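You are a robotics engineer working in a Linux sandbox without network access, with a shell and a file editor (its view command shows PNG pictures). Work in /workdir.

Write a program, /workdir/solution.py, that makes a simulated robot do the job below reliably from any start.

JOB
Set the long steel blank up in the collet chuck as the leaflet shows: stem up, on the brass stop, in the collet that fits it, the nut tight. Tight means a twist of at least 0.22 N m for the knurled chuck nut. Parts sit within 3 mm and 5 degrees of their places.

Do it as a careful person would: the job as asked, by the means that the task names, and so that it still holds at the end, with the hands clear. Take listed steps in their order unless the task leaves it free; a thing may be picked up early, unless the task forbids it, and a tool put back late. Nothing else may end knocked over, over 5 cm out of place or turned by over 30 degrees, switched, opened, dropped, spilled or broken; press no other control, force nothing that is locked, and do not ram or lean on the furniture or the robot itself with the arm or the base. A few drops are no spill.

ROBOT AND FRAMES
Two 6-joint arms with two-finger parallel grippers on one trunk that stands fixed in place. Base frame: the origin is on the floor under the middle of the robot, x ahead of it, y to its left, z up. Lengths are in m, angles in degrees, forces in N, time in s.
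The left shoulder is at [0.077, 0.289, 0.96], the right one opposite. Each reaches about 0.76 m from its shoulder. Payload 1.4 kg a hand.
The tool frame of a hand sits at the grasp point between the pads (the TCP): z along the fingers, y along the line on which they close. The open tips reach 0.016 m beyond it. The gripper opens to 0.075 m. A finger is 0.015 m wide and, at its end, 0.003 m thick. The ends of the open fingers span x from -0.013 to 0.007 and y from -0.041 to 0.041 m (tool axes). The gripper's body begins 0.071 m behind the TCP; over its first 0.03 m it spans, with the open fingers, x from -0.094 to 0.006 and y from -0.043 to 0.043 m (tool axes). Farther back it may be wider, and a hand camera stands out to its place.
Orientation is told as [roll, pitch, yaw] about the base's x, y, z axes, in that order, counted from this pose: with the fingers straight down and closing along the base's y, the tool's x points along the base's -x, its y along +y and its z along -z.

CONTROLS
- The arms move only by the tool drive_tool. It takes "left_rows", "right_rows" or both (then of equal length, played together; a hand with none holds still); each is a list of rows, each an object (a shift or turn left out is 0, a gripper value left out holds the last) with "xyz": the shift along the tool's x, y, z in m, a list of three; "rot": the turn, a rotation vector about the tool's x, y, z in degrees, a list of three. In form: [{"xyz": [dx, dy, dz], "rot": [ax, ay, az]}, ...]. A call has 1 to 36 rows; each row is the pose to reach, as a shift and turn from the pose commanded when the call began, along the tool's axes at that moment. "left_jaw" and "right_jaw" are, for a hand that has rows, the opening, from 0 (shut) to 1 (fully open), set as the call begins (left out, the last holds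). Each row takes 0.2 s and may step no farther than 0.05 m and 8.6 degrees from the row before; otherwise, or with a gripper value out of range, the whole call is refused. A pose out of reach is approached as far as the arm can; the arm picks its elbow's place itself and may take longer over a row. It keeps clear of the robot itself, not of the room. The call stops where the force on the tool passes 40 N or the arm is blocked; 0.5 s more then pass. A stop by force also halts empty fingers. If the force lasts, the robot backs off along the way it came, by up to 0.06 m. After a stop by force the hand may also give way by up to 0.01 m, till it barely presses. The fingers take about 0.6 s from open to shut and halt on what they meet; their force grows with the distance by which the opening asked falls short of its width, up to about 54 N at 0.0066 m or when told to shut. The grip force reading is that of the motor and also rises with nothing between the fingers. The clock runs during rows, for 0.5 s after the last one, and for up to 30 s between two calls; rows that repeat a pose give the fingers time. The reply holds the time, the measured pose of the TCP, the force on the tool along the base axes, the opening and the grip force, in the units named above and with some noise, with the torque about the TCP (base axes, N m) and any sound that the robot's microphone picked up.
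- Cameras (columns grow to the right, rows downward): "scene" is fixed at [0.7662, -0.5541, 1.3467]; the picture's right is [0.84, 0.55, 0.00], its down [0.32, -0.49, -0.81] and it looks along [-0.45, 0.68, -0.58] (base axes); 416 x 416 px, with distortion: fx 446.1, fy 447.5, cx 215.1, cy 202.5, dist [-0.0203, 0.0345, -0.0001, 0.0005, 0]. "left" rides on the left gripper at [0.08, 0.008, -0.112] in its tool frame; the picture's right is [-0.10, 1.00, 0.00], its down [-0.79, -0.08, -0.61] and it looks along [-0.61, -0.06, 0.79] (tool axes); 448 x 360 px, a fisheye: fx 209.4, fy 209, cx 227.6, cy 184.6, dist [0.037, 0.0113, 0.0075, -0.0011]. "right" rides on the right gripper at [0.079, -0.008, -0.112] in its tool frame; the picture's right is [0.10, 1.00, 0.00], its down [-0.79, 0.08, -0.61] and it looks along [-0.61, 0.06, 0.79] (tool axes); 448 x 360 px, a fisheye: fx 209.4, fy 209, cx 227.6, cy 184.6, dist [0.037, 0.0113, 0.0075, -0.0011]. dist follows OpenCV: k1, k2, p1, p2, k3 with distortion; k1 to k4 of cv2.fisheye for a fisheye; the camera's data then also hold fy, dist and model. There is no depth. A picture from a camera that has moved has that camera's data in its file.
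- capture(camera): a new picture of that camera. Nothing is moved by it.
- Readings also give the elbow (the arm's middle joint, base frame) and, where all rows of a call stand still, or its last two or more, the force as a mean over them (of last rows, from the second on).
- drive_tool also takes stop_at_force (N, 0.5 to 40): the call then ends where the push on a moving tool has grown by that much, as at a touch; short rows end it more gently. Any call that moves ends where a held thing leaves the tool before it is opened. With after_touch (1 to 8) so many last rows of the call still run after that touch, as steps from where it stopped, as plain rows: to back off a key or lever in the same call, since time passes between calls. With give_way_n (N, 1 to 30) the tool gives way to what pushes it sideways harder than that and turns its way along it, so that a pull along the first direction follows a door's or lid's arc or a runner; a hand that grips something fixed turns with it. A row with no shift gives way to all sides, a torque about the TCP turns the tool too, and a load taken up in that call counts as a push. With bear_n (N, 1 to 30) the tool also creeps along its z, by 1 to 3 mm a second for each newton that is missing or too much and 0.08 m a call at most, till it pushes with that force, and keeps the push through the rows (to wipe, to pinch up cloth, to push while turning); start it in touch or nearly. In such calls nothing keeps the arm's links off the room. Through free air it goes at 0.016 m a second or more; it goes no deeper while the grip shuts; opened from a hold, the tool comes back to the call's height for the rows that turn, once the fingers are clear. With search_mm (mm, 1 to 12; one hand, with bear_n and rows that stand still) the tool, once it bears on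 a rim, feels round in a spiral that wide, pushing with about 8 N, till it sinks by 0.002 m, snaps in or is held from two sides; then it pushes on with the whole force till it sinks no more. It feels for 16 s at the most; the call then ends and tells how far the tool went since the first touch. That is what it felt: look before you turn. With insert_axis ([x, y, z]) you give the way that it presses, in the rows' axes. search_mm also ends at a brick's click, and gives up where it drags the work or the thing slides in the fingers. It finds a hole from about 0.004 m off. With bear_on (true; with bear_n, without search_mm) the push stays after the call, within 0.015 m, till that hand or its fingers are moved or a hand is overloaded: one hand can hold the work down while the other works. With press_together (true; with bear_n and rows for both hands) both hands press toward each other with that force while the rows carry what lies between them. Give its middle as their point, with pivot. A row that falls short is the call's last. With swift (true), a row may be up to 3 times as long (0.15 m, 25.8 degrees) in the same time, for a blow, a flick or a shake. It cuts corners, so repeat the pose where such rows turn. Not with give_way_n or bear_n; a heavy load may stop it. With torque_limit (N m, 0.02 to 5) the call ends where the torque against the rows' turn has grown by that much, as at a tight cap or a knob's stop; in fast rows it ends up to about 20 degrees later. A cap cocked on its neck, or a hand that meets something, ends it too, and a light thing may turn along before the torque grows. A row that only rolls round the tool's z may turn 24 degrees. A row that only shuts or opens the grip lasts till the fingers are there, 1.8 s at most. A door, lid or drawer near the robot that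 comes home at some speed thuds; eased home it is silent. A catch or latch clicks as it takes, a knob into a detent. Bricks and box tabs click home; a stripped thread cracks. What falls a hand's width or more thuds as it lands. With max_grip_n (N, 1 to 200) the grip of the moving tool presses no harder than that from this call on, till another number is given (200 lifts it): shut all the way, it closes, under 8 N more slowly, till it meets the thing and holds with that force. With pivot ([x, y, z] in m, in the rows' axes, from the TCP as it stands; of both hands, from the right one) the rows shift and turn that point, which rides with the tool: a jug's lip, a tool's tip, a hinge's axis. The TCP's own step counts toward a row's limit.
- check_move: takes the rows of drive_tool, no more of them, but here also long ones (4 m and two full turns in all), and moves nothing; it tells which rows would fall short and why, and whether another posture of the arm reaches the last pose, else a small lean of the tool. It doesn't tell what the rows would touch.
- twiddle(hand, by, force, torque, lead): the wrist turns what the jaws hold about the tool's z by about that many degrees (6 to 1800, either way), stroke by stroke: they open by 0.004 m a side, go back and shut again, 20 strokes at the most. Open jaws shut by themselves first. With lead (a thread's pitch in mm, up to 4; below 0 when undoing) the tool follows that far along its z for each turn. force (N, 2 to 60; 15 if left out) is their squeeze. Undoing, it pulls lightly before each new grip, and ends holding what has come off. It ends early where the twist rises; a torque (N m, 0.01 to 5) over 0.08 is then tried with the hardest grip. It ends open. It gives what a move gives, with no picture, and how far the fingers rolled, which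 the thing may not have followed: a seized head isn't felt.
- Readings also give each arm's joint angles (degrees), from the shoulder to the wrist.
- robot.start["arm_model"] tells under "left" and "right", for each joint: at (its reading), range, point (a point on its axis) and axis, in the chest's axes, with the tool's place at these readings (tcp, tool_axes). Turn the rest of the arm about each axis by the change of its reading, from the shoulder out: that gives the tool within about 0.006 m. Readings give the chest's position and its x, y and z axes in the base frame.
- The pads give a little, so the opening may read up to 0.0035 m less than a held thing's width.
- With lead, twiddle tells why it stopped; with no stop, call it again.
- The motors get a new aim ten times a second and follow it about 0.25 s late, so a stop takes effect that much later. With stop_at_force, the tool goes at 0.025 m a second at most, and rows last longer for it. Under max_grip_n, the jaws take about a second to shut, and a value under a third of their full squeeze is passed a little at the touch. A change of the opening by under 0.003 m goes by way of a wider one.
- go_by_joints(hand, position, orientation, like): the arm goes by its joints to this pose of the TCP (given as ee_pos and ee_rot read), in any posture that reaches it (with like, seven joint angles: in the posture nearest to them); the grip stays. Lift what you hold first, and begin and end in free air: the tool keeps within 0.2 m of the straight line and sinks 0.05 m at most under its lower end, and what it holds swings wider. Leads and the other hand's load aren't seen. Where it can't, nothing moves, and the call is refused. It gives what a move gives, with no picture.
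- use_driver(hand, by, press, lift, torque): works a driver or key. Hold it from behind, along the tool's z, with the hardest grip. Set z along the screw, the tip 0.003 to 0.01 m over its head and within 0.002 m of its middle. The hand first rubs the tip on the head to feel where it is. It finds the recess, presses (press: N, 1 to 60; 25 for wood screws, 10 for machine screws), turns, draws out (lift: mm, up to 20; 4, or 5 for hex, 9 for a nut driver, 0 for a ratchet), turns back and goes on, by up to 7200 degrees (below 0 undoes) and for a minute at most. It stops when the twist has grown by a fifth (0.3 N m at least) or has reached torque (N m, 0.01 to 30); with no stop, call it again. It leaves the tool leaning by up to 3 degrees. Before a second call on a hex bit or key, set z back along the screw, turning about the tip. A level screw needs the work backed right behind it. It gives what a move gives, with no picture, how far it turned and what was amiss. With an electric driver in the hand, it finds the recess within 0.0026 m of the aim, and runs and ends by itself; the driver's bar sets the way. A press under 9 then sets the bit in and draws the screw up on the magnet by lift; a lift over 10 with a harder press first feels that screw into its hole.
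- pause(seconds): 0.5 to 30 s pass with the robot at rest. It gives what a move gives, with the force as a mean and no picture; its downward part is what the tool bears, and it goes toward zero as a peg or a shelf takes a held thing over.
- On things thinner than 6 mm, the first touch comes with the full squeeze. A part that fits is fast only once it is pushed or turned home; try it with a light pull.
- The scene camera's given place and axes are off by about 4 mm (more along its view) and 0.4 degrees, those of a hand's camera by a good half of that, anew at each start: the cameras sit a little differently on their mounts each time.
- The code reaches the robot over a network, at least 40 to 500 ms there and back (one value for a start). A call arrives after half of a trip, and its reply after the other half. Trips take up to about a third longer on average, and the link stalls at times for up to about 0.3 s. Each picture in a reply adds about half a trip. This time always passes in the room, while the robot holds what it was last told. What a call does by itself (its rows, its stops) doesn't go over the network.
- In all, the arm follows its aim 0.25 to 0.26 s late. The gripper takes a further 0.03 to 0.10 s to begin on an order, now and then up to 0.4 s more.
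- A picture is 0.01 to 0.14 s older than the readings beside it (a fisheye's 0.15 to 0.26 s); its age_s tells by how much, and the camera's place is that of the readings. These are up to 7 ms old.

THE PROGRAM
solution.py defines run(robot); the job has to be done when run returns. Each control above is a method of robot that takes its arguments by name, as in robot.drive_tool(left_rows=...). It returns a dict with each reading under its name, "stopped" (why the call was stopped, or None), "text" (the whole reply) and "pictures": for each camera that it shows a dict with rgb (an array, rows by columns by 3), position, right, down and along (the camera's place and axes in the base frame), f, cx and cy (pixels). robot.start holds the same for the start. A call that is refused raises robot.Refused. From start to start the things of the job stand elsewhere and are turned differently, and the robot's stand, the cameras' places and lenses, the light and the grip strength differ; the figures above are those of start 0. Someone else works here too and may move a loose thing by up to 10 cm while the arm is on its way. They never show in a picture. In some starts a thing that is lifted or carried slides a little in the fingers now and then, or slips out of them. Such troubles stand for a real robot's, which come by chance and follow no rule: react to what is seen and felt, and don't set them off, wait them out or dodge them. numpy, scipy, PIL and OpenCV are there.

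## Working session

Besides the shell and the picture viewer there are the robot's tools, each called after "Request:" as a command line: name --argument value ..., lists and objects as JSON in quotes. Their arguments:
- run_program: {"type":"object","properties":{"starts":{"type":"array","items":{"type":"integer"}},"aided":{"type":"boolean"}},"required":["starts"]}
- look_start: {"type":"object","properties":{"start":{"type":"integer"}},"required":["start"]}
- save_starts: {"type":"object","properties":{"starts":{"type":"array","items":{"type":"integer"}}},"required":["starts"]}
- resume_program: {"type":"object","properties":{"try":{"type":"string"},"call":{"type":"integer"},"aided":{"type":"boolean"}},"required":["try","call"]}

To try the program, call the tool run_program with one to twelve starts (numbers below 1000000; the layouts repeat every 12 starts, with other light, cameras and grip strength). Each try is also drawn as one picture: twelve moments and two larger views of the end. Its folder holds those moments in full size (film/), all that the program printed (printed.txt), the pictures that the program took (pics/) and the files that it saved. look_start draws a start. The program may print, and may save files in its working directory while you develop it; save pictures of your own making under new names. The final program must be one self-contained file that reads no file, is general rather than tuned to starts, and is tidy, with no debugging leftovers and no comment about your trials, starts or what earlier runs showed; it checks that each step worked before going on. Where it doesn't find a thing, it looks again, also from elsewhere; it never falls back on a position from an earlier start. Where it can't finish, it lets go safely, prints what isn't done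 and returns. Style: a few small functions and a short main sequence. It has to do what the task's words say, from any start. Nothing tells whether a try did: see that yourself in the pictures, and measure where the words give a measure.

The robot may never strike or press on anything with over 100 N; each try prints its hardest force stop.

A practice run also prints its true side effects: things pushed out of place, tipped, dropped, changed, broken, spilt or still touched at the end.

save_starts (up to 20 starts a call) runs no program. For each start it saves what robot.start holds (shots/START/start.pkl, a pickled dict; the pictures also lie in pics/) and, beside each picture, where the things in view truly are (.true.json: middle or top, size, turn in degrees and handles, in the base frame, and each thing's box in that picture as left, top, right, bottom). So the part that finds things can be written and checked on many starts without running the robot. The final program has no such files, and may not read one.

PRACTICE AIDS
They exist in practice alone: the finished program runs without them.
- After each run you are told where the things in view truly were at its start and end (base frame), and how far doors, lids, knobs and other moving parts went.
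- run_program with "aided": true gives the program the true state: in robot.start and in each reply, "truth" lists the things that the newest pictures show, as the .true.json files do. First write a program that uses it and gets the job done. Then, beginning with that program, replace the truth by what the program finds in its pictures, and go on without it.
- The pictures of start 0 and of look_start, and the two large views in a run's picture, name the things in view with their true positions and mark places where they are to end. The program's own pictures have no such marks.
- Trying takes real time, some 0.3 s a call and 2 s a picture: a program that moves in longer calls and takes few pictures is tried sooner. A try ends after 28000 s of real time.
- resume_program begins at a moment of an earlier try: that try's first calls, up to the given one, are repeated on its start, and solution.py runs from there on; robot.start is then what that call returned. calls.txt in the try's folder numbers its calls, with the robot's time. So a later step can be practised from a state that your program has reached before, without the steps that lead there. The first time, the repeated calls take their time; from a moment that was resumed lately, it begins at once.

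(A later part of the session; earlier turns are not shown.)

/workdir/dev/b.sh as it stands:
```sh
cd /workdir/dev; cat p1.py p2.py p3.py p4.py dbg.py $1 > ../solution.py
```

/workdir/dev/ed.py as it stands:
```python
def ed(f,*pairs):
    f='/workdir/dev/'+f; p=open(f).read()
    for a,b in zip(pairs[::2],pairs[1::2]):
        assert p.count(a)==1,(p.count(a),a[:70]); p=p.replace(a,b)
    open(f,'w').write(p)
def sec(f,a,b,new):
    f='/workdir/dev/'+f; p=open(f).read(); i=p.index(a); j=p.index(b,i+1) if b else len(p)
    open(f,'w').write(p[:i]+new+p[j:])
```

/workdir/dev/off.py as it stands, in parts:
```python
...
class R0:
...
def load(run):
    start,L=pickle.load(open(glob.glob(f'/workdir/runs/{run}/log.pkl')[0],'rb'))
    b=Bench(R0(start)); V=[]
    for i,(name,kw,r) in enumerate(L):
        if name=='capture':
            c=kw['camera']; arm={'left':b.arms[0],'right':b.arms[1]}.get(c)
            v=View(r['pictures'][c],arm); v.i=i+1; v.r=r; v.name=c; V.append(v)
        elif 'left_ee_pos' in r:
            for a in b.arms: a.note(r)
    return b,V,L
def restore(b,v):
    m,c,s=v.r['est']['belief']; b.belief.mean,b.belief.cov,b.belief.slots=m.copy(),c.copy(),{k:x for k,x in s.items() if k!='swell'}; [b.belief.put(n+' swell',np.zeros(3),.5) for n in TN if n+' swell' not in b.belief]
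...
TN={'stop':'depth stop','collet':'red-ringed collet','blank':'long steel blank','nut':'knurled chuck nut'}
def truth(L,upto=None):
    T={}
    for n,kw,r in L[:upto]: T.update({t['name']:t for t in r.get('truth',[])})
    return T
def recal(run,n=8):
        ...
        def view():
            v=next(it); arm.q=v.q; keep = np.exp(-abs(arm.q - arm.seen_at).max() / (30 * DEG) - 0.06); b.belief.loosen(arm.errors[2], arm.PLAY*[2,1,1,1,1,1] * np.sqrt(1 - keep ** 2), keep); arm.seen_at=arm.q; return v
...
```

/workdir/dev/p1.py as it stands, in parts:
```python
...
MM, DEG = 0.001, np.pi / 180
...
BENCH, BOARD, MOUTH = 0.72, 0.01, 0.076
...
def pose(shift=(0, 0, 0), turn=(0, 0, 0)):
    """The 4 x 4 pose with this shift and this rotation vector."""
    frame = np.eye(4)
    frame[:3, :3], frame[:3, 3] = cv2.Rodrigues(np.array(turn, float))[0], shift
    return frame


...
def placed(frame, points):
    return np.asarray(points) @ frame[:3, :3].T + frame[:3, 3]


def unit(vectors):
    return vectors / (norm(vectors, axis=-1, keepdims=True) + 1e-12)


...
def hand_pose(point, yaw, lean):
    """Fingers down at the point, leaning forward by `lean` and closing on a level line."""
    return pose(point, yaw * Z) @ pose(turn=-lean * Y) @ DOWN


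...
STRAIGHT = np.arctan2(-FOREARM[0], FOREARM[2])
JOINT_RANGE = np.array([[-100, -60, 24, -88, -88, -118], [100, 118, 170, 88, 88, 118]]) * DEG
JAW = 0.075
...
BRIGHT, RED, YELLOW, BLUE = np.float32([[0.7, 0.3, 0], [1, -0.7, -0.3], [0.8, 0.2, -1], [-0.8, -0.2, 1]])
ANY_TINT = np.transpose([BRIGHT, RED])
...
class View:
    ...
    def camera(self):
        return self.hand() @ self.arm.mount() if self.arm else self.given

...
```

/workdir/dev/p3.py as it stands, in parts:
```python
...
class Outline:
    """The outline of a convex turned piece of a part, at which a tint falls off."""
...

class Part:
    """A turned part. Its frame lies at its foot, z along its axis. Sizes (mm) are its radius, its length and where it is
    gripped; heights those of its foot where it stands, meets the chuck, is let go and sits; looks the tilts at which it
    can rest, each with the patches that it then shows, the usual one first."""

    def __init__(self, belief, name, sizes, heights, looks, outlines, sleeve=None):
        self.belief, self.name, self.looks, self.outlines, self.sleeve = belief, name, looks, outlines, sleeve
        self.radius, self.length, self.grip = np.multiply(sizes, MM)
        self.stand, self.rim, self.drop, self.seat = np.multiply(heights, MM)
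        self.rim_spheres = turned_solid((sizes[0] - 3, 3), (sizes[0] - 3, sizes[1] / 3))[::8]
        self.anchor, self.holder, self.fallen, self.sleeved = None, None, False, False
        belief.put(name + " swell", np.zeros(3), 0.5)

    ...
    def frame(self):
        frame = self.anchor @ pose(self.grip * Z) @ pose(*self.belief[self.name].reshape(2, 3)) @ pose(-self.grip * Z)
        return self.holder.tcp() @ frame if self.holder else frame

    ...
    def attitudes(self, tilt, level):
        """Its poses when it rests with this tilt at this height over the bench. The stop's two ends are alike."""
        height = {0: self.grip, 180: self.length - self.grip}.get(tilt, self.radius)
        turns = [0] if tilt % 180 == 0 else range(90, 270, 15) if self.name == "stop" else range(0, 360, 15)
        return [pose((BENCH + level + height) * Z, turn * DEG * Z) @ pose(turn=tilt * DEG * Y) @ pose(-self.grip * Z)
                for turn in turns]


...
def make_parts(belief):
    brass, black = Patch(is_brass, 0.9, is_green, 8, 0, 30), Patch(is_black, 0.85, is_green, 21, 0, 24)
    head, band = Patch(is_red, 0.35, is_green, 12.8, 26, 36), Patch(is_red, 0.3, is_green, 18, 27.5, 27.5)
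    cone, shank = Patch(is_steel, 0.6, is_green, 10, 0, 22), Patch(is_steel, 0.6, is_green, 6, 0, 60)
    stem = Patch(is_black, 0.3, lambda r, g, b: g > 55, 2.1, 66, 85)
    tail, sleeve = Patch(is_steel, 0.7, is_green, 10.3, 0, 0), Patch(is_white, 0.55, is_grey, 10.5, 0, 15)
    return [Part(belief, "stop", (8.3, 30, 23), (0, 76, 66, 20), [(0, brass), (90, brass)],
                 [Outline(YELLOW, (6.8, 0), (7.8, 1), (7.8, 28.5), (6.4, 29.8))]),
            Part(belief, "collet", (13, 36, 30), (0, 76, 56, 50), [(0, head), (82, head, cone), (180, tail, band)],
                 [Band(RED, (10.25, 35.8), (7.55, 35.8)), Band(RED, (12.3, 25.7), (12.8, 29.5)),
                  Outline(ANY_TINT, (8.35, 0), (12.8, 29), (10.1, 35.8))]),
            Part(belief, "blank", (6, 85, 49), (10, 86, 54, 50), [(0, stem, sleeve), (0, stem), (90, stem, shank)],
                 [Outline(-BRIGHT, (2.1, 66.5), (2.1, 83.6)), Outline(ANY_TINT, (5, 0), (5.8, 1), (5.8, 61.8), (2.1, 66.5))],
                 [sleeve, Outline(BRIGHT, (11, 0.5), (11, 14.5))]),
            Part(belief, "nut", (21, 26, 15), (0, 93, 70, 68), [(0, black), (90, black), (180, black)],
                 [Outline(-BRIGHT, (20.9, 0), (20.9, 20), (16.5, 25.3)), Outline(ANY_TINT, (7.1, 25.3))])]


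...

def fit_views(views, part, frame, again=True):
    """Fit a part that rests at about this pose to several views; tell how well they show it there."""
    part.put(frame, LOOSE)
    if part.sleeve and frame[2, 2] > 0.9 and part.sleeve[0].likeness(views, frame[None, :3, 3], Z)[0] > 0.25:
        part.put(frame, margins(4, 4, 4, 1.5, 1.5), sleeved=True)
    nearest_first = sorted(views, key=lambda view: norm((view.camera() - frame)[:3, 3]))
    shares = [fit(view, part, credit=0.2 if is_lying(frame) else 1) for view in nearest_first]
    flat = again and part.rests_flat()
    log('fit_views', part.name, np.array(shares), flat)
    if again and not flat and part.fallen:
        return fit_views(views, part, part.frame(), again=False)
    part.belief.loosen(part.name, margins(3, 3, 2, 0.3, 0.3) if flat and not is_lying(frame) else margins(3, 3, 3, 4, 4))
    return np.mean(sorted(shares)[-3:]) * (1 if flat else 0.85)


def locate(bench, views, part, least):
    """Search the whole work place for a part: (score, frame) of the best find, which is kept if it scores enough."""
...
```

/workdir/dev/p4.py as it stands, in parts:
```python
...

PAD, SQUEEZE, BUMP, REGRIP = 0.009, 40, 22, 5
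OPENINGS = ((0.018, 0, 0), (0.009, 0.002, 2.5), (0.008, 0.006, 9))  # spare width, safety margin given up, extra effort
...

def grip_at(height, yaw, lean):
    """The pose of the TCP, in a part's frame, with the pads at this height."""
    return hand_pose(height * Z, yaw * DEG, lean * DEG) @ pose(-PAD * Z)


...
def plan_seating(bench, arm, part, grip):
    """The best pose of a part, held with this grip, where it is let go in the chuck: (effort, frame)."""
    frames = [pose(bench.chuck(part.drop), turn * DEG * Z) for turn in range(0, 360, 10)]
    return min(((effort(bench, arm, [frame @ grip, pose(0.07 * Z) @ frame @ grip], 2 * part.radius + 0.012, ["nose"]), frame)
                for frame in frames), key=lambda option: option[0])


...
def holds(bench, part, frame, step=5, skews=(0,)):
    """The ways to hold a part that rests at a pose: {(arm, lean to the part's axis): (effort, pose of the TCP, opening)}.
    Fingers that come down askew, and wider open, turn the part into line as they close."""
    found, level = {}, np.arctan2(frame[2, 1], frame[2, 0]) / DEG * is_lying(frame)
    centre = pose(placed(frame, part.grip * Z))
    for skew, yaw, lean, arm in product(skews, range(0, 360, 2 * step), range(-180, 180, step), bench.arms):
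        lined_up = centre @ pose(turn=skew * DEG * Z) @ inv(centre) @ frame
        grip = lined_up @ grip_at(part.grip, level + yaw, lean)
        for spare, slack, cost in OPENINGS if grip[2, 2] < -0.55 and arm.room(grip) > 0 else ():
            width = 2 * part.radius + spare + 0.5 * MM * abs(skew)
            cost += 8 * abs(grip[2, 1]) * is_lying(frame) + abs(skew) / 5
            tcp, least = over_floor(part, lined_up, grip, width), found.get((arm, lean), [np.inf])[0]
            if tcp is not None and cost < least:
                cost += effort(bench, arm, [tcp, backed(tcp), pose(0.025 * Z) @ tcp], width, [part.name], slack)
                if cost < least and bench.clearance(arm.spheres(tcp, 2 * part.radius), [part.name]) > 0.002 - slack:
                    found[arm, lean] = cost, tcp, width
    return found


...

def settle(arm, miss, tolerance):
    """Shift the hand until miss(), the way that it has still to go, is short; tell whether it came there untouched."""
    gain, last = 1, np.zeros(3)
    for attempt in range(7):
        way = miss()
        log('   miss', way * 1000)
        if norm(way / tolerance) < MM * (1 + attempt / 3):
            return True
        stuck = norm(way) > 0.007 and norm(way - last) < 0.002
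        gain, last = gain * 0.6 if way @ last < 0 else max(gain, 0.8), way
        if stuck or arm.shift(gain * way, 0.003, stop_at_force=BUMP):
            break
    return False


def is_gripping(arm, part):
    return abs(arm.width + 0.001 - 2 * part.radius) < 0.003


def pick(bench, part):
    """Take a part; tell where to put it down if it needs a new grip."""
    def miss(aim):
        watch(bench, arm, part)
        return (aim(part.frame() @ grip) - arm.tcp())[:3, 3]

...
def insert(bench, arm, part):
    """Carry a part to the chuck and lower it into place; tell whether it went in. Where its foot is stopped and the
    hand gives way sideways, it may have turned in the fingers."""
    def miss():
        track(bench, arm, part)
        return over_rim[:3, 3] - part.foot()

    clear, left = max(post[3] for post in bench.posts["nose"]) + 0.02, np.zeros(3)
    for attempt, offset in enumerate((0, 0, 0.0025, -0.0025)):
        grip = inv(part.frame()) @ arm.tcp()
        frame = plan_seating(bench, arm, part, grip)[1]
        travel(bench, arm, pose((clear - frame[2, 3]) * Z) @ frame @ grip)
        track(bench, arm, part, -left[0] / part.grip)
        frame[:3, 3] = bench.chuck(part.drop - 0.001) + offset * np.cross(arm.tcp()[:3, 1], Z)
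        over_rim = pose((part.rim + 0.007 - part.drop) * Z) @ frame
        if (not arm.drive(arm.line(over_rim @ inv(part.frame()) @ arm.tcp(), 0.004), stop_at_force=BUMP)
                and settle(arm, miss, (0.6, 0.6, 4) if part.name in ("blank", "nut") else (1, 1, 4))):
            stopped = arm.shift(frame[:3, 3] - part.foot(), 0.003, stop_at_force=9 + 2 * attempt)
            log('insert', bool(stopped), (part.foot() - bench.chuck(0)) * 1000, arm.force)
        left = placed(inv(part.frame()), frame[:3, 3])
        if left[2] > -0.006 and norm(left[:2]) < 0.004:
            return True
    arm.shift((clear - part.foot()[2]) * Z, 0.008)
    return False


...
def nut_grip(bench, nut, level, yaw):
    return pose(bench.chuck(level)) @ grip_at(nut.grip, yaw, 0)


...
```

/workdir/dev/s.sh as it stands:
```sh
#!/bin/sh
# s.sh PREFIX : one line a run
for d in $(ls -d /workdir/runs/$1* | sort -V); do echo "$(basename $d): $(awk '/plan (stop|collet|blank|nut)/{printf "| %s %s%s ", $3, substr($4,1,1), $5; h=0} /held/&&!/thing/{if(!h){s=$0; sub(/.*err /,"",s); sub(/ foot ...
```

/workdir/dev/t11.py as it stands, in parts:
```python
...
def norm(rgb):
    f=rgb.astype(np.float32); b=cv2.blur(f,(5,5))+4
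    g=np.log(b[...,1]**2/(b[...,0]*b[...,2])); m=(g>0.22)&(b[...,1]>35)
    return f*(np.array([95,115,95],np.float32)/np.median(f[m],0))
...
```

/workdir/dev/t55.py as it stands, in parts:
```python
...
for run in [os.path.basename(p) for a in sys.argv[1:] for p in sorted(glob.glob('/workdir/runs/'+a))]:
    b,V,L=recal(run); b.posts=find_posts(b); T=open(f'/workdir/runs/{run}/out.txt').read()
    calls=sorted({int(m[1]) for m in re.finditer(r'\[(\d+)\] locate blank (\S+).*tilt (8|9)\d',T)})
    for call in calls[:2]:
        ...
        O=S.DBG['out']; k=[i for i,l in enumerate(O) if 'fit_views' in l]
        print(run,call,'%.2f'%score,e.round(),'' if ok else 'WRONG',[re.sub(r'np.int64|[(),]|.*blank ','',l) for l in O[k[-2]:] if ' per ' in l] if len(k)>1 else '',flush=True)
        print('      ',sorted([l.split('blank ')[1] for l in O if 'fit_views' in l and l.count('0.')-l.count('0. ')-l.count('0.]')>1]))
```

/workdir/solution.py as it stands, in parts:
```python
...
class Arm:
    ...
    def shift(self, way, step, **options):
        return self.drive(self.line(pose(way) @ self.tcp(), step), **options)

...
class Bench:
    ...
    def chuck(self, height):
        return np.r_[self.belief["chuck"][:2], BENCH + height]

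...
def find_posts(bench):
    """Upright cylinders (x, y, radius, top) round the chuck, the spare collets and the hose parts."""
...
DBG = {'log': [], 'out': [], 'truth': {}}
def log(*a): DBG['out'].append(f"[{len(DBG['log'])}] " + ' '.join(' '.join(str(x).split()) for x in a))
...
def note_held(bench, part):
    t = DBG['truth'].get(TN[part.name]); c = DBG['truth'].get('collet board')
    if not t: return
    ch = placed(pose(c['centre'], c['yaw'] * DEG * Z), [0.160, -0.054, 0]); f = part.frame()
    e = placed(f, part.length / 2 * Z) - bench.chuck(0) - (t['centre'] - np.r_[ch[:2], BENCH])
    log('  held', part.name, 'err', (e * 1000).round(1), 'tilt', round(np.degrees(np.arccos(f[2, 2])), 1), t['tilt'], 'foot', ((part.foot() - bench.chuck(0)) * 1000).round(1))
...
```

```bash
cd /workdir/dev && cp ../solution.py /tmp/sol_before.py && python - <<'E'
from ed import *
ed('p3.py',
'''class Part:
''','''class Bore(Outline):
    """The edge of a hole in an end of a part; it shows while that end faces the camera."""

    def marks(self, view, frame):
        points, normals = super().marks(view, frame)
        sight = unit(placed(inv(frame), view.camera()[:3, 3]) - self.solid.mean(0))
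        shown = np.full(len(points), sight[2] * (1 if self.solid[0, 2] else -1) > 0.3)
        return points[shown], normals[shown]


class Part:
''',
'''[(0, black), (90, black), (180, black)],
                 [Outline(-BRIGHT, (20.9, 0), (20.9, 20), (16.5, 25.3)), Outline(ANY_TINT, (7.1, 25.3))])]''',
'''[(tilt, black) for tilt in (0, 90, 180, 270)],
                 [Outline(-BRIGHT, (20.9, 0), (20.9, 20), (16.5, 25.3)), Bore(ANY_TINT, (7.1, 25.3)), Bore(-BRIGHT, (15.5, 0))])]''',
'''        """Its poses when it rests with this tilt at this height over the bench. The stop's two ends are alike."""''',
'''        """Its poses when it rests with this tilt at this height; half a turn will do where its ends have one colour."""''',
'if self.name == "stop" else range(0, 360, 15)','if self.name in ("stop", "nut") else range(0, 360, 15)')
ed('p1.py',"[100, 118, 170, 88, 88, 118]","[100, 118, 170, 86, 88, 118]")
sec('p4.py','def settle','def is_gripping','''def settle(arm, miss, tolerance):
    """Shift the hand until miss(), the way that it has still to go, is short; tell whether it came there. A hand that
    bears on something eases off and goes no farther."""
    gain, last = 1, np.zeros(3)
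    for attempt in range(7):
        way = miss()
        log('   miss', way * 1000)
        if norm(arm.force) > BUMP:
            log('BEARS', arm.force)
            arm.shift(0.004 * unit(arm.force), 0.003)
            return norm(way / tolerance) < 3 * MM
        if norm(way / tolerance) < MM * (1 + attempt / 3):
            return True
        stuck = norm(way) > 0.007 and norm(way - last) < 0.002
        gain, last = gain * 0.6 if way @ last < 0 else max(gain, 0.8), way
        if stuck or arm.shift(gain * way, 0.003, stop_at_force=BUMP):
            break
    return False


''')
ed('p4.py',"""        frame = plan_seating(bench, arm, part, grip)[1]
""","""        cost, frame = plan_seating(bench, arm, part, grip)
        if cost == np.inf:
            break
""")
E
sh b.sh; cat > t60.py <<'E'
# offline relocation of one part wherever it was hunted: t60.py part 'PREFIX*'
from off import *
import re,time
name=sys.argv[1]
for run in [os.path.basename(p) for a in sys.argv[2:] for p in sorted(glob.glob('/workdir/runs/'+a))]:
    T=open(f'/workdir/runs/{run}/out.txt').read()
    F={}
    for m in re.finditer(r'\[(\d+)\] locate '+name+r' (\S+).*:(\[.*\]) tilt (\d+)',T):
        if int(m[4])>20 and float(m[3].strip('[]').split()[2])>700: F.setdefault(m[3],[]).append((int(m[1]),m[2]))
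    if not F: continue
    b,V,L=recal(run); b.posts=find_posts(b)
    for call,old in [c for f in F.values() for c in f[:2]]:
        W=[v for v in V[1:] if v.i<=call][-4:]; restore(b,W[-1])
        part=[p for p in b.loose if p.name==name][0]; part.anchor=None; part.fallen=True; S.DBG['out']=[]; t=time.time()
        sc=[]; fv=S.fit_views
        def rec(views,part,frame,again=True):
            r=fv(views,part,frame,again)
            if again: sc.append((round(float(r),2),int(np.arccos(part.frame()[2,2])/DEG),int(np.arctan2(*part.frame()[1::-1,2])/DEG)))
            return r
        S.fit_views=rec; score,frame=locate(b,W,part,0); S.fit_views=fv
        TT=truth(L,call); c=TT['collet board']; ch=placed(pose(c['centre'],c['yaw']*DEG*Z),[0.160,-0.054,0]); tp=TT[TN[name]]; true=np.array(tp['centre'])-np.r_[ch[:2],BENCH]+b.chuck(0)
        e=(placed(part.frame(),part.length/2*Z)-true)*1000 if score else np.full(3,999); tilt=np.arccos(part.frame()[2,2])/DEG if score else 0
        ok=norm(e)<8 and abs(tilt-tp['tilt'])<15
        O=S.DBG['out']; k=[i for i,l in enumerate(O) if 'fit_views' in l]
        print(run[:3]+run[9:],call,old,'%.2f'%score,e.round(),round(tilt),tp['tilt'],'' if ok else 'WRONG',sorted(sc[:-1])[::-1][:3],[re.sub(r'np.int64|[(),]|.*'+name+' ','',l) for l in O if ' per ' in l][-4:-2],part.belief[name+' swell'].round(1),flush=True)
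E
(python t60.py nut '024*' '025*' '026*' > /tmp/a.txt 2>&1 &) ; timeout 560 python t60.py nut '034*' 2>&1; cat /tmp/a.txt
```

```text
03483 433 0.68 0.69 [ 0.  2. -0.] 180 180  [(0.75, 179, -111), (0.72, 0, 62), (0.7, 0, 66)] ['[5 0 7] [53 0 29]', '[43 0 13] [46 0 26]'] [-0.2  0.   0.5]
03483 480 0.67 0.83 [ 1.  2. -1.] 180 180  [(0.89, 179, -166), (0.76, 179, -155), (0.74, 0, -11)] ['[45 0 37] [46 0 42]', '[44 0 14] [44 0 26]'] [-0.3  0.2  0.2]
03483 523 0.63 0.74 [ 3.  2. -1.] 180 180  [(0.86, 179, -155), (0.86, 179, -159), (0.71, 0, -35)] ['[52 0 37] [55 0 45]', '[57 0 30] [60 0 36]'] [-0.   0.   0.3]
03483 558 0.64 0.64 [ 1.  4. -2.] 86 90  [(0.74, 85, 152), (0.31, 88, -119), (0.17, 90, 53)] ['[47] [59 0 0]', '[31] [41 0 0]'] [-0.1  0.1  0.4]
03483 598 0.29 0.29 [ 0. -1. -1.] 88 90  [(0.31, 88, -133), (0.29, 75, -130), (0.17, 90, 38)] ['[12 5] [43 15 0]', '[22 4] [48 13 0]'] [-0.   0.4  0.3]
03483 609 0.41 0.39 [-0.  2.  4.] 21 90 WRONG [(0.41, 20, 121), (0.34, 88, -143), (0.27, 11, -82)] ['[22 6] [48 13 0]', '[32 2] [48 15 0]'] [-0.8 -0.1  0.3]
03485 447 0.53 0.59 [-2. -5.  1.] 180 180  [(0.74, 179, 140), (0.72, 179, 132), (0.7, 0, -71)] ['[36 0 11] [40 0 23]', '[30 0 12] [38 0 23]'] [-0.3  0.   0.2]
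03485 478 0.47 0.50 [-1. -4.  1.] 1 180 WRONG [(0.76, 0, -136), (0.75, 179, -172), (0.74, 1, 32)] ['[43] [77 0 0]', '[22 3] [45 12 0]'] [-0.2  0.4  0. ]
03485 718 0.78 0.72 [ 2.  1. -2.] 180 180  [(0.8, 179, 46), (0.72, 0, 168), (0.71, 0, -172)] ['[41 0 22] [46 0 31]', '[37 0 23] [45 0 32]'] [-0.2 -0.2  0.5]
03485 762 0.48 0.50 [-2. -4. -1.] 82 90  [(0.6, 81, -91), (0.25, 12, -140), (0.23, 13, 142)] ['[47] [60 0 0]', '[30] [43 0 0]'] [-0.4  0.6  0. ]
03485 773 0.74 0.83 [-3. -0. -0.] 90 90  [(0.89, 89, 89), (0.55, 88, -97), (0.3, 0, -147)] ['[41 0 20] [46 0 24]', '[45 0 17] [46 0 24]'] [-0.2  0.   0.6]
03485 818 0.26 0.21 [ 4. -8. -7.] 29 90 WRONG [(0.28, 0, -170), (0.23, 89, 97), (0.21, 71, 163)] ['[38 7] [65 18 0]', '[16 1] [45 13 0]'] [0.2 0.1 0. ]
03485 833 0.4 0.34 [-3.  0. -3.] 89 90  [(0.36, 68, -148), (0.36, 66, -149), (0.35, 153, 88)] ['[17 7] [46 12 0]', '[16 1] [45 12 0]'] [-0.4 -0.2  0.5]
03490 363 0.65 0.77 [ 0. -0. -1.] 90 90  [(0.88, 90, -109), (0.75, 89, -109), (0.69, 89, 68)] ['[36] [37 0 0]', '[36 4] [36 9 0]'] [-0.2 -0.2  0.1]
03490 403 0.68 0.89 [-1. -1.  0.] 89 90  [(0.93, 89, -111), (0.79, 88, -110), (0.61, 88, 67)] ['[61 13] [64 17 0]', '[45 6] [45 11 0]'] [-0.1 -0.   0.1]
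03490 433 0.8 0.81 [-1.  1. -1.] 180 180  [(0.85, 179, -161), (0.77, 0, -88), (0.76, 0, -119)] ['[49 0 23] [49 0 31]', '[40 0 13] [42 0 25]'] [-0.2 -0.   0.1]
03490 468 0.83 0.84 [-2. -0. -1.] 88 90  [(0.91, 87, 149), (0.78, 86, 149), (0.78, 86, -30)] ['[52] [57 0 0]', '[36] [42 0 0]'] [-0.2 -0.1  0. ]
02415 462 0.58 0.61 [-2.  2. -1.] 180 180  [(0.77, 179, 159), (0.74, 179, -173), (0.62, 0, 99)] ['[25 0 12] [34 0 14]', '[28 0 17] [38 0 23]'] [-0.1 -0.   0.1]
02417 347 0.48 0.62 [-2.  1.  0.] 180 180  [(0.72, 179, 96), (0.58, 0, 9), (0.56, 0, -1)] ['[12 0 6] [34 0 18]', '[30 0 19] [41 0 25]'] [-0.3  0.   0.1]
02417 361 0.56 0.62 [-2.  0. -1.] 180 180  [(0.74, 179, 140), (0.63, 177, 148), (0.54, 0, -41)] ['[33 0 21] [45 0 30]', '[32 0 20] [45 0 28]'] [-0.2  0.   0.2]
02616 272 0.51 0.55 [ 0.  0. -1.] 161 162  [(0.67, 161, 99), (0.66, 161, 99), (0.54, 87, -175)] ['[41 0 23] [50 0 31]', '[45 0 14] [46 0 25]'] [-0.2  0.   0.6]
02616 308 0.75 0.59 [ 1. -0.  1.] 91 90  [(0.66, 91, 0), (0.58, 92, 179), (0.45, 12, 134)] ['[60 0 28] [69 0 48]', '[43 0 13] [45 0 24]'] [-0.4 -0.   0.2]
02616 341 0.71 0.80 [ 2.  0. -2.] 90 90  [(0.86, 89, 90), (0.72, 92, -88), (0.33, 89, 179)] ['[51 0 28] [62 0 33]', '[37] [42 0 0]'] [-0.1 -0.2  0.7]
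```

```bash
cd /workdir/dev && sed -i 's/Bore(-BRIGHT, (15.5, 0))/Bore(-BRIGHT, (15.9, 0))/' p3.py && sh b.sh && sed -e 's/int(m\[4\])>20 and/int(m[4])<=20 and int(m[1])>45 and/' -e 's/f\[:2\]/f[:1]/' -e "s/,\[re.sub.*,flush/,flush/" t60.py > t61.py && (timeout 570 python t61.py nut '032*' '033*' '029*' > /tmp/a.txt 2>&1 &) ; cd /workdir/dev; timeout 560 python t61.py nut '034*' '026*' 2>&1; cat /tmp/a.txt
```

```text
03483 74 0.87 0.87 [ 1.  2. -0.] 0 0  [(0.95, 0, 177), (0.94, 0, -150), (0.66, 179, 173)]
03484 95 0.91 0.91 [ 0. -1. -2.] 0 0  [(0.97, 0, -21), (0.83, 0, 6), (0.61, 179, -129)]
03484 406 0.81 0.81 [ 4. -4. -2.] 0 0  [(0.91, 0, -162), (0.77, 0, -170), (0.58, 179, 166)]
03485 63 0.87 0.88 [-1. -0.  2.] 0 0  [(0.96, 0, 123), (0.96, 0, 108), (0.72, 179, -176)]
03486 90 0.92 0.93 [-1. -4.  2.] 0 0  [(0.98, 0, -126), (0.97, 0, -113), (0.67, 89, -157)]
03486 359 0.95 0.95 [ 1. -1.  0.] 0 0  [(0.99, 0, 162), (0.99, 0, 159), (0.59, 179, -162)]
03487 55 0.28 0.28 [-9. -1.  9.] 0 0 WRONG [(0.33, 0, 164), (0.33, 0, 126), (0.29, 89, -140)]
03487 602 0.91 0.91 [1. 4. 0.] 0 0  [(0.99, 0, 151), (0.99, 0, 108), (0.55, 179, -147)]
03488 61 0.41 0.40 [ 1. -0.  1.] 15 16  [(0.49, 15, 142), (0.49, 15, 142), (0.33, 88, -76)]
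03489 78 0.95 0.95 [-0. -7.  5.] 0 0 WRONG [(1.0, 0, -27), (1.0, 0, -54), (0.67, 90, -127)]
03489 575 0.92 0.92 [ 1. -1.  0.] 0 0  [(0.96, 0, 168), (0.83, 0, 124), (0.68, 179, 178)]
03490 61 0.23 0.23 [1. 0. 1.] 0 0  [(0.28, 0, -166), (0.23, 0, -166), (0.18, 75, 164)]
02616 64 0.55 0.58 [ 1. -0.  1.] 15 16  [(0.67, 15, 148), (0.63, 15, 150), (0.27, 78, 72)]
02617 95 0.91 0.91 [ 1. -2.  1.] 0 0  [(0.96, 0, -59), (0.82, 0, -64), (0.55, 179, -142)]
02617 312 0.72 0.72 [-0.  0.  1.] 0 0  [(0.91, 0, 165), (0.76, 1, 160), (0.55, 179, 63)]
02618 66 0.21 0.21 [1. 1. 2.] 0 0  [(0.25, 0, 178), (0.24, 0, -176), (0.15, 77, 157)]
02618 292 0.83 0.83 [1. 1. 1.] 0 0  [(0.89, 0, -31), (0.77, 1, -32), (0.55, 179, 99)]
02620 77 0.59 0.59 [ 1. -1. -0.] 0 0  [(0.64, 0, 128), (0.63, 0, -162), (0.45, 179, -122)]
02620 323 0.95 0.94 [ 1. -0.  1.] 0 0  [(0.99, 0, 119), (0.84, 0, 131), (0.67, 179, -97)]
02622 60 0.85 0.83 [-2. -1.  2.] 0 0  [(0.87, 0, -48), (0.82, 0, 172), (0.75, 179, -168)]
02622 292 0.95 0.95 [-3. -2. -2.] 0 0  [(0.99, 0, -16), (0.98, 0, -70), (0.59, 90, -146)]
02624 91 0.93 0.93 [ 0. -1. -1.] 0 0  [(0.99, 0, -51), (0.84, 0, -42), (0.61, 179, -131)]
02624 361 0.87 0.87 [ 1. -3.  0.] 0 0  [(0.97, 0, 150), (0.82, 1, 146), (0.61, 179, -170)]
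03269 103 0.21 0.21 [-18.  13.  11.] 0 0 WRONG [(0.25, 0, -41), (0.24, 0, -47), (0.22, 179, 170)]
03272 79 0.93 0.93 [-0. -2. -1.] 0 0  [(0.99, 0, -50), (0.84, 0, -3), (0.6, 179, -125)]
03273 188 0.78 0.77 [ 1. -3. -0.] 0 0  [(0.9, 0, 176), (0.87, 0, -165), (0.57, 179, -144)]
03274 77 0.58 0.58 [ 0. -3.  0.] 0 0  [(0.64, 0, 26), (0.61, 0, -96), (0.41, 179, -105)]
03275 181 0.67 0.67 [-1. -0. -0.] 1 0  [(0.83, 0, 139), (0.82, 0, 136), (0.51, 179, 147)]
03277 122 0.93 0.94 [ 1. -0.  1.] 0 0  [(0.98, 0, 144), (0.84, 1, 147), (0.63, 179, -175)]
03278 58 0.2 0.20 [1. 2. 2.] 0 0  [(0.24, 0, -130), (0.23, 0, -135), (0.16, 89, 43)]
03280 194 0.95 0.95 [ 0. -3.  1.] 0 0  [(0.99, 0, 158), (0.99, 0, 151), (0.59, 179, -155)]
03376 78 0.21 0.21 [-0. -2. -1.] 16 16  [(0.25, 15, 134), (0.25, 15, 132), (0.18, 88, 116)]
03381 50 0.86 0.87 [-0.  3.  1.] 0 0  [(0.96, 0, 144), (0.95, 0, 157), (0.63, 179, -146)]
02935 193 0.9 0.90 [-0. -0.  1.] 0 0  [(0.95, 0, 152), (0.95, 0, 145), (0.61, 178, 167)]
02948 126 0.94 0.94 [-0. -3.  1.] 0 0  [(1.0, 0, 130), (1.0, 0, 126), (0.63, 179, -179)]
02949 81 0.84 0.84 [-0. -0.  0.] 0 0  [(0.97, 0, 148), (0.97, 0, 142), (0.68, 89, 166)]
02950 77 0.61 0.61 [ 0. -2.  0.] 0 0  [(0.67, 0, -114), (0.64, 0, -152), (0.49, 179, -59)]
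02951 178 0.75 0.75 [-1. -0. -1.] 0 0  [(0.86, 0, 118), (0.86, 0, 115), (0.46, 51, 167)]
02952 96 0.61 0.63 [-0. -0.  2.] 15 16  [(0.74, 14, 140), (0.73, 14, 140), (0.32, 40, -101)]
```

```bash
cd /workdir/dev && python - <<'E'
import re,glob
D={}
for f in sorted(glob.glob('../runs/0[23]*/out.txt')):
    T=open(f).read()
    if 'DROP' in T or 'plan ' not in T or f[8:11]<'027': continue
    L=[l for l in T.split('\n') if ' per ' not in l]; lean=None
    for i,l in enumerate(L):
        m=re.match(r'\[\d+\] plan (\w+) (\w)\w+ (\S+)',l)
        if m: name,lean=m[1],m[3]; D.setdefault(name,[0]); D[name][0]+=1
        if l.endswith('SLID'):
            d=re.search(r' d \[([^]]*)\]',L[i-2] if ' fit ' in L[i-2] else L[i-1]); D[name].append(f"{f[17:19]}/{lean}:{float(d[1].split()[2]):.0f}")
        if 'LOST' in l and 'slipped' in l: D[name].append(f"{f[17:19]}/{lean}:OUT")
for k,v in D.items(): print(k,*v)
E
```

```text
stop 63 26/0:0 27/50:2 29/0:0 33/5:OUT 34/0:1 75/50:-12 77/0:5 78/0:OUT
collet 74 32/40:-0 33/0:OUT 33/-75:OUT 33/-45:OUT 33/-45:3 35/5:OUT 37/10:OUT 44/40:OUT 48/5:OUT 52/15:OUT 52/-55:OUT 69/0:OUT 69/-40:OUT 77/0:OUT 78/0:OUT
blank 61 28/35:-0 28/35:0 30/0:-0 30/0:-1 30/0:-1 35/35:1 36/30:-16 37/35:-14 44/25:-14 52/40:OUT 69/30:-10 74/40:-12 77/25:2
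nut 55 26/0:0 31/0:OUT 31/-15:0 34/50:-1 70/50:-4 72/10:OUT 73/25:OUT 74/0:-2 80/0:OUT
```

```bash
cd /workdir/dev && mkdir -p bak034 && cp p1.py p2.py p3.py p4.py bak034/ && grep -n 'grip_at\|PAD' p?.py | cut -c1-170 && python - <<'E'
from ed import *
import re
p=open('p4.py').read()
p=p.replace('grip_at(part.grip,','grip_at(part,').replace('grip_at(nut.grip,','grip_at(nut,')
open('p4.py','w').write(p)
ed('p4.py','PAD, SQUEEZE, BUMP, REGRIP = 0.009,','TIPS, SQUEEZE, BUMP, REGRIP = 0.016,',
'''def grip_at(height, yaw, lean):
    """The pose of the TCP, in a part's frame, with the pads at this height."""
    return hand_pose(height * Z, yaw * DEG, lean * DEG) @ pose(-PAD * Z)
''','''def grip_at(part, yaw, lean):
    """The pose of the TCP, in a part's frame, that grips it with this yaw and lean."""
    return hand_pose(part.grip * Z, yaw * DEG, lean * DEG) @ pose((part.depth - TIPS) * Z)
''')
ed('p3.py','''Sizes (mm) are its radius, its length and where it is
    gripped; heights those of its foot where it stands, meets the chuck, is let go and sits; looks the tilts at which it
    can rest, each with the patches that it then shows, the usual one first."""''','''Sizes (mm) are its radius, its length, where it is
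    gripped and how far the fingertips reach past that; heights those of its foot where it stands, meets the chuck, is
    let go and sits; looks the tilts at which it can rest, each with the patches that it then shows, the usual one first."""''',
"self.radius, self.length, self.grip = ","self.radius, self.length, self.grip, self.depth = ",
"(8.3, 30, 23)","(8.3, 30, 23, 7)","(13, 36, 30), (0, 76, 56, 50)","(13, 36, 30, 19), (0, 76, 69, 50)","(6, 85, 49)","(6, 85, 49, 7)","(21, 26, 15)","(21, 26, 15, 7)")
E
sh b.sh; cd ..; python -c "import solution"
```

```text
p4.py:5:PAD, SQUEEZE, BUMP, REGRIP = 0.009, 40, 22, 5
p4.py:21:def grip_at(height, yaw, lean):
p4.py:23:    return hand_pose(height * Z, yaw * DEG, lean * DEG) @ pose(-PAD * Z)
p4.py:65:        grip = lined_up @ grip_at(part.grip, level + yaw, lean)
p4.py:111:    ahead = {(arm, lean): (plan_seating(bench, arm, part, grip_at(part.grip, 0, lean))[0] + abs(lean) / 15, None)
p4.py:124:    log('plan', part.name, hold[0].side, hold[1], np.array([cost, here[hold][0]]), hold[0].readings_at(here[hold][1]) / DEG, 'roll', round(np.arcsin(here[hold][
p4.py:332:    return pose(bench.chuck(level)) @ grip_at(nut.grip, yaw, 0)
```

Request:
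run_program --starts '[33,69,77,78,48,44,37,35]' --aided true

```text
start 33: the program ran to its end; ended at 520 s after 278 calls; force stops 0; side effects: none; picture: runs/035_start33/film.png
truly, at the start (base frame, m): depth stop middle [0.494, 0.047, 0.735], turned -75.0 degrees; red-ringed collet middle [0.395, 0.13, 0.738], turned 58.0 degrees; long steel blank middle [0.587, 0.038, 0.772], turned -43.0 degrees; knurled chuck nut middle [0.685, -0.032, 0.733], turned 93.0 degrees; yellow-ringed collet middle [0.277, 0.117, 0.748], turned -45.0 degrees; blue-ringed collet middle [0.364, 0.204, 0.748], turned -45.0 degrees; collet board middle [0.32, 0.16, 0.729], turned -45.0 degrees; collet chuck leaflet middle [0.598, 0.213, 0.867], turned -44.0 degrees; round nozzle middle [0.574, -0.185, 0.746], turned -45.0 degrees; chuck parts board middle [0.542, -0.01, 0.732], turned -43.0 degrees; coolant valve fitting middle [0.634, -0.125, 0.759], turned -45.0 degrees; two-way branch middle [0.625, -0.236, 0.752], turned -45.0 degrees; hose board middle [0.631, -0.179, 0.73], turned -45.0 degrees; short hose piece middle [0.689, -0.173, 0.751], turned -45.0 degrees
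truly, at the end (base frame, m): red-ringed collet middle [0.395, 0.009, 0.788], turned -29.0 degrees; long steel blank middle [0.395, 0.01, 0.812], turned -62.0 degrees; knurled chuck nut middle [0.395, 0.009, 0.796], turned 36.0 degrees; blue-ringed collet middle [0.364, 0.204, 0.748], turned -45.0 degrees; yellow-ringed collet middle [0.277, 0.117, 0.748], turned -45.0 degrees; collet board middle [0.32, 0.16, 0.729], turned -45.0 degrees
The nut went down by 5.3 mm and bore 0.42 N m.

start 69: the program ran to its end; ended at 612 s after 324 calls; force stops 0; side effects: none; picture: runs/035_start69/film.png
truly, at the start (base frame, m): depth stop middle [0.494, 0.047, 0.735], turned -75.0 degrees; red-ringed collet middle [0.395, 0.13, 0.738], turned 58.0 degrees; long steel blank middle [0.587, 0.039, 0.772], turned -43.0 degrees; knurled chuck nut middle [0.685, -0.032, 0.733], turned 93.0 degrees; yellow-ringed collet middle [0.276, 0.117, 0.748], turned -45.0 degrees; blue-ringed collet middle [0.364, 0.204, 0.748], turned -45.0 degrees; collet board middle [0.32, 0.161, 0.729], turned -45.0 degrees; collet chuck leaflet middle [0.598, 0.213, 0.867], turned -44.0 degrees; chuck parts board middle [0.542, -0.01, 0.732], turned -43.0 degrees; round nozzle middle [0.574, -0.185, 0.746], turned -45.0 degrees; coolant valve fitting middle [0.634, -0.125, 0.759], turned -45.0 degrees; two-way branch middle [0.625, -0.236, 0.752], turned -45.0 degrees; hose board middle [0.631, -0.179, 0.73], turned -45.0 degrees; short hose piece middle [0.689, -0.173, 0.751], turned -45.0 degrees
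truly, at the end (base frame, m): red-ringed collet middle [0.395, 0.009, 0.788], turned -32.0 degrees; long steel blank middle [0.395, 0.009, 0.812], turned -62.0 degrees; knurled chuck nut middle [0.395, 0.009, 0.796], turned 15.0 degrees; blue-ringed collet middle [0.364, 0.204, 0.748], turned -45.0 degrees; yellow-ringed collet middle [0.276, 0.117, 0.748], turned -45.0 degrees; collet board middle [0.32, 0.161, 0.729], turned -45.0 degrees
the stop slipped out of the fingers
The nut went down by 5.8 mm and bore 0.48 N m.

start 77: the program ran to its end; ended at 520 s after 268 calls; force stops 0; side effects: none; picture: runs/035_start77/film.png
truly, at the start (base frame, m): depth stop middle [0.447, -0.056, 0.735], turned -14.0 degrees; red-ringed collet middle [0.407, 0.113, 0.738], turned -1.0 degrees; long steel blank middle [0.575, -0.02, 0.772], turned -40.0 degrees; knurled chuck nut middle [0.469, 0.085, 0.733], turned 123.0 degrees; yellow-ringed collet middle [0.276, 0.117, 0.748], turned -45.0 degrees; blue-ringed collet middle [0.364, 0.204, 0.748], turned -45.0 degrees; collet board middle [0.32, 0.161, 0.729], turned -45.0 degrees; chuck parts board middle [0.532, -0.07, 0.732], turned -40.0 degrees; round nozzle middle [0.574, -0.185, 0.746], turned -45.0 degrees; collet chuck leaflet middle [0.623, 0.191, 0.867], turned -45.0 degrees; coolant valve fitting middle [0.634, -0.125, 0.759], turned -45.0 degrees; two-way branch middle [0.625, -0.236, 0.752], turned -45.0 degrees; hose board middle [0.631, -0.179, 0.73], turned -45.0 degrees; short hose piece middle [0.689, -0.173, 0.751], turned -45.0 degrees
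truly, at the end (base frame, m): long steel blank middle [0.396, 0.009, 0.812], turned -37.0 degrees; knurled chuck nut middle [0.395, 0.009, 0.796], turned 51.0 degrees; blue-ringed collet middle [0.364, 0.204, 0.748], turned -45.0 degrees; collet board middle [0.32, 0.161, 0.729], turned -45.0 degrees; yellow-ringed collet middle [0.276, 0.117, 0.748], turned -45.0 degrees
The nut went down by 4.4 mm and bore 0.36 N m.

start 78: the program ran to its end; ended at 438 s after 260 calls; force stops 0; side effects: none; picture: runs/035_start78/film.png
truly, at the start (base frame, m): depth stop middle [0.423, 0.444, 0.735], turned 109.0 degrees; red-ringed collet middle [0.427, 0.238, 0.738], turned -17.0 degrees; long steel blank middle [0.573, 0.371, 0.772], turned -38.0 degrees; knurled chuck nut middle [0.266, 0.356, 0.733], turned -51.0 degrees; yellow-ringed collet middle [0.241, 0.435, 0.748], turned -45.0 degrees; blue-ringed collet middle [0.329, 0.522, 0.748], turned -45.0 degrees; collet board middle [0.285, 0.479, 0.729], turned -45.0 degrees; collet chuck leaflet middle [0.565, 0.533, 0.867], turned -45.0 degrees; chuck parts board middle [0.533, 0.318, 0.732], turned -38.0 degrees; round nozzle middle [0.539, 0.133, 0.746], turned -45.0 degrees; two-way branch middle [0.59, 0.082, 0.752], turned -45.0 degrees; hose board middle [0.596, 0.139, 0.73], turned -45.0 degrees; coolant valve fitting middle [0.599, 0.193, 0.759], turned -45.0 degrees
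truly, at the end (base frame, m): long steel blank middle [0.36, 0.327, 0.812], turned 53.0 degrees; knurled chuck nut middle [0.36, 0.327, 0.797], turned 27.0 degrees; yellow-ringed collet middle [0.241, 0.435, 0.748], turned -45.0 degrees; collet board middle [0.285, 0.479, 0.729], turned -45.0 degrees; blue-ringed collet middle [0.329, 0.522, 0.748], turned -45.0 degrees; collet chuck leaflet middle [0.565, 0.533, 0.867], turned -45.0 degrees; chuck parts board middle [0.533, 0.318, 0.732], turned -38.0 degrees
The nut went down by 4.4 mm and bore 0.56 N m.

start 48: the program ran to its end; ended at 610 s after 325 calls; force stops 0; side effects: none; picture: runs/035_start48/film.png
truly, at the start (base frame, m): depth stop middle [0.583, -0.093, 0.735], turned 144.0 degrees; red-ringed collet middle [0.455, 0.123, 0.738], turned -141.0 degrees; long steel blank middle [0.579, -0.004, 0.772], turned -38.0 degrees; knurled chuck nut middle [0.489, 0.046, 0.733], turned 11.0 degrees; yellow-ringed collet middle [0.277, 0.117, 0.748], turned -45.0 degrees; blue-ringed collet middle [0.364, 0.204, 0.748], turned -45.0 degrees; collet board middle [0.32, 0.16, 0.729], turned -45.0 degrees; collet chuck leaflet middle [0.606, 0.169, 0.867], turned -42.0 degrees; chuck parts board middle [0.538, -0.055, 0.732], turned -38.0 degrees; round nozzle middle [0.574, -0.185, 0.746], turned -45.0 degrees
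truly, at the end (base frame, m): long steel blank middle [0.395, 0.01, 0.812], turned -28.0 degrees; knurled chuck nut middle [0.395, 0.009, 0.796], turned 103.0 degrees; blue-ringed collet middle [0.364, 0.204, 0.748], turned -45.0 degrees; yellow-ringed collet middle [0.277, 0.117, 0.748], turned -45.0 degrees; collet board middle [0.32, 0.16, 0.729], turned -45.0 degrees
the collet is not where it was
The nut went down by 4.2 mm and bore 0.42 N m.

start 44: the program ran to its end; ended at 528 s after 275 calls; force stops 0; side effects: none; picture: runs/035_start44/film.png
truly, at the start (base frame, m): depth stop middle [0.338, 0.073, 0.735], turned 33.0 degrees; red-ringed collet middle [0.634, 0.027, 0.738], turned -115.0 degrees; long steel blank middle [0.563, -0.018, 0.772], turned -48.0 degrees; knurled chuck nut middle [0.506, 0.132, 0.733], turned 42.0 degrees; blue-ringed collet middle [0.364, 0.204, 0.748], turned -45.0 degrees; yellow-ringed collet middle [0.276, 0.117, 0.748], turned -45.0 degrees; collet board middle [0.32, 0.161, 0.729], turned -45.0 degrees; collet chuck leaflet middle [0.601, 0.215, 0.867], turned -45.0 degrees; chuck parts board middle [0.514, -0.062, 0.732], turned -48.0 degrees; round nozzle middle [0.574, -0.185, 0.746], turned -45.0 degrees; coolant valve fitting middle [0.634, -0.125, 0.759], turned -45.0 degrees; two-way branch middle [0.625, -0.236, 0.752], turned -45.0 degrees; hose board middle [0.631, -0.179, 0.73], turned -45.0 degrees; short hose piece middle [0.689, -0.173, 0.751], turned -45.0 degrees
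truly, at the end (base frame, m): long steel blank middle [0.395, 0.01, 0.812], turned -38.0 degrees; knurled chuck nut middle [0.395, 0.009, 0.797], turned 36.0 degrees; blue-ringed collet middle [0.364, 0.204, 0.748], turned -45.0 degrees; collet board middle [0.32, 0.161, 0.729], turned -45.0 degrees; yellow-ringed collet middle [0.276, 0.117, 0.748], turned -45.0 degrees
The nut went down by 4.2 mm and bore 0.57 N m.

start 37: the program ran to its end; ended at 778 s after 396 calls; force stops 0; side effects: none; picture: runs/035_start37/film.png
truly, at the start (base frame, m): depth stop middle [0.46, 0.155, 0.735], turned 83.0 degrees; red-ringed collet middle [0.499, 0.024, 0.738], turned 103.0 degrees; long steel blank middle [0.602, -0.036, 0.772], turned -47.0 degrees; knurled chuck nut middle [0.577, 0.071, 0.733], turned -178.0 degrees; blue-ringed collet middle [0.364, 0.204, 0.748], turned -45.0 degrees; yellow-ringed collet middle [0.277, 0.117, 0.748], turned -45.0 degrees; collet board middle [0.32, 0.16, 0.729], turned -45.0 degrees; collet chuck leaflet middle [0.601, 0.215, 0.867], turned -45.0 degrees; chuck parts board middle [0.554, -0.081, 0.732], turned -47.0 degrees; round nozzle middle [0.574, -0.185, 0.746], turned -45.0 degrees
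truly, at the end (base frame, m): long steel blank middle [0.396, 0.009, 0.812], turned 118.0 degrees; knurled chuck nut middle [0.395, 0.009, 0.797], turned 147.0 degrees; blue-ringed collet middle [0.364, 0.204, 0.748], turned -45.0 degrees; yellow-ringed collet middle [0.277, 0.117, 0.748], turned -45.0 degrees; collet board middle [0.32, 0.16, 0.729], turned -45.0 degrees
the blank slipped out of the fingers
The nut went down by 3.8 mm and bore 0.56 N m.

start 35: the program ran to its end; ended at 494 s after 308 calls; force stops 0; side effects: none; picture: runs/035_start35/film.png
truly, at the start (base frame, m): depth stop middle [0.487, 0.136, 0.735], turned -63.0 degrees; red-ringed collet middle [0.561, 0.156, 0.738], turned -172.0 degrees; long steel blank middle [0.654, -0.087, 0.772], turned -84.0 degrees; knurled chuck nut middle [0.604, 0.038, 0.733], turned -17.0 degrees; yellow-ringed collet middle [0.478, 0.237, 0.748], turned -90.0 degrees; round nozzle middle [0.475, -0.187, 0.746], turned -90.0 degrees; two-way branch middle [0.475, -0.259, 0.752], turned -90.0 degrees; collet board middle [0.54, 0.237, 0.729], turned -90.0 degrees; coolant valve fitting middle [0.56, -0.187, 0.759], turned -90.0 degrees; hose board middle [0.52, -0.223, 0.73], turned -90.0 degrees; blue-ringed collet middle [0.602, 0.237, 0.748], turned -90.0 degrees; short hose piece middle [0.565, -0.259, 0.751], turned -90.0 degrees; chuck parts board middle [0.588, -0.094, 0.732], turned -84.0 degrees
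truly, at the end (base frame, m): long steel blank middle [0.486, 0.077, 0.812], turned -73.0 degrees; knurled chuck nut middle [0.486, 0.077, 0.796], turned -96.0 degrees; two-way branch middle [0.475, -0.259, 0.752], turned -90.0 degrees; yellow-ringed collet middle [0.478, 0.237, 0.748], turned -90.0 degrees; round nozzle middle [0.475, -0.187, 0.746], turned -90.0 degrees
The nut went down by 4.4 mm and bore 0.44 N m.
```

```bash
cd /workdir/dev && sh s.sh 035; grep -h 'seated? collet' ../runs/035*/out.txt | tr '\n' ' '
```

```text
035_start33: | stop l10 [-1.4 0. -1.3] tilt 0.9 1 | collet l0 [-0.4 0.6 0.1] tilt 0.4 1 | blank l30 [-1.4 0.9 -1.2] tilt 0.4 1 | nut r50 [-1.1 -0.2 0.1] tilt 0.2 0 
035_start35: | stop l5 [ 1.7 0.2 -0.3] tilt 0.1 1 | collet l10 SLID[94] [ 0.5 0.9 -0.4] tilt 2.3 2 | blank r40 [ 0.7 -0.3 -0.1] tilt 0.5 0 | nut l30 [ 2.4 -0.2 0.4] tilt 0.1 0 
035_start37: | stop l10 [-0.7 0.5 -0.7] tilt 0.4 0 | collet l15 [-0.4 -0.1 -0.2] tilt 0.2 1 | blank r35 SLID[157] [-2.2 -2.9 1.1] tilt 0.8 0 ![173] BLOCK[173] ![192] BLOCK[192] ![214] LOST[215] | blank r105 | blank l-50 [-0.5 1.7 1.7] tilt 0.9 1 | nut l25 [-0.1 -1. -0.1] tilt 0.2 0 
035_start44: | stop r0 [ 0.9 1.7 -0.2] tilt 0.5 0 | collet l40 [-0.8 1.9 -0.7] tilt 0.7 1 | blank r25 [-0.1 0.3 1.5] tilt 0.3 0 | nut l0 [-0.7 2. 0.3] tilt 1.4 0 
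035_start48: | stop r30 SLID[88] [ 0.8 0.8 -0.2] tilt 0.2 1 | collet l5 LOST[111] | collet r35 [ 0.3 -0.3 -0.3] tilt 2.0 6 | blank r30 [ 0.8 -0.3 0.8] tilt 0.5 1 | nut l10 [-0.1 0.3 0.6] tilt 0.1 1 
035_start69: | stop l5 ![58] LOST[59] | stop r-55 [-0.4 0.9 -0.3] tilt 0.2 1 | collet l0 [-0.1 1.3 0.5] tilt 0.4 0 | blank l30 [-0.8 2.6 0.6] tilt 0.2 1 | nut r50 [ 0.9 1.1 -0.1] tilt 0.2 0 
035_start77: | stop r5 [0.9 0.4 0.9] tilt 0.7 0 | collet l0 [-0.7 1.7 0.2] tilt 0.3 1 | blank r25 [-0.1 0.2 0.7] tilt 0.2 1 | nut l0 [ 1.1 1.7 -0.1] tilt 1.1 0 
035_start78: | stop l0 [-0.1 1.1 -0.7] tilt 0.2 1 | collet l0 [0.6 0.9 1.2] tilt 0.4 0 | blank l0 [ 1.1 0.7 -0.4] tilt 0.3 1 SLID[131] SLID[141] | nut l0 SLID[181] [ 1.1 1. -1. ] tilt 1.2 1 
[96] seated? collet -0.6 [119] seated? collet 0.9 [106] seated? collet -0.4 [137] seated? collet -0.5 [163] seated? collet 1.3 [173] seated? collet 0.4 [123] seated? collet -0.0 [90] seated? collet 0.5 
```

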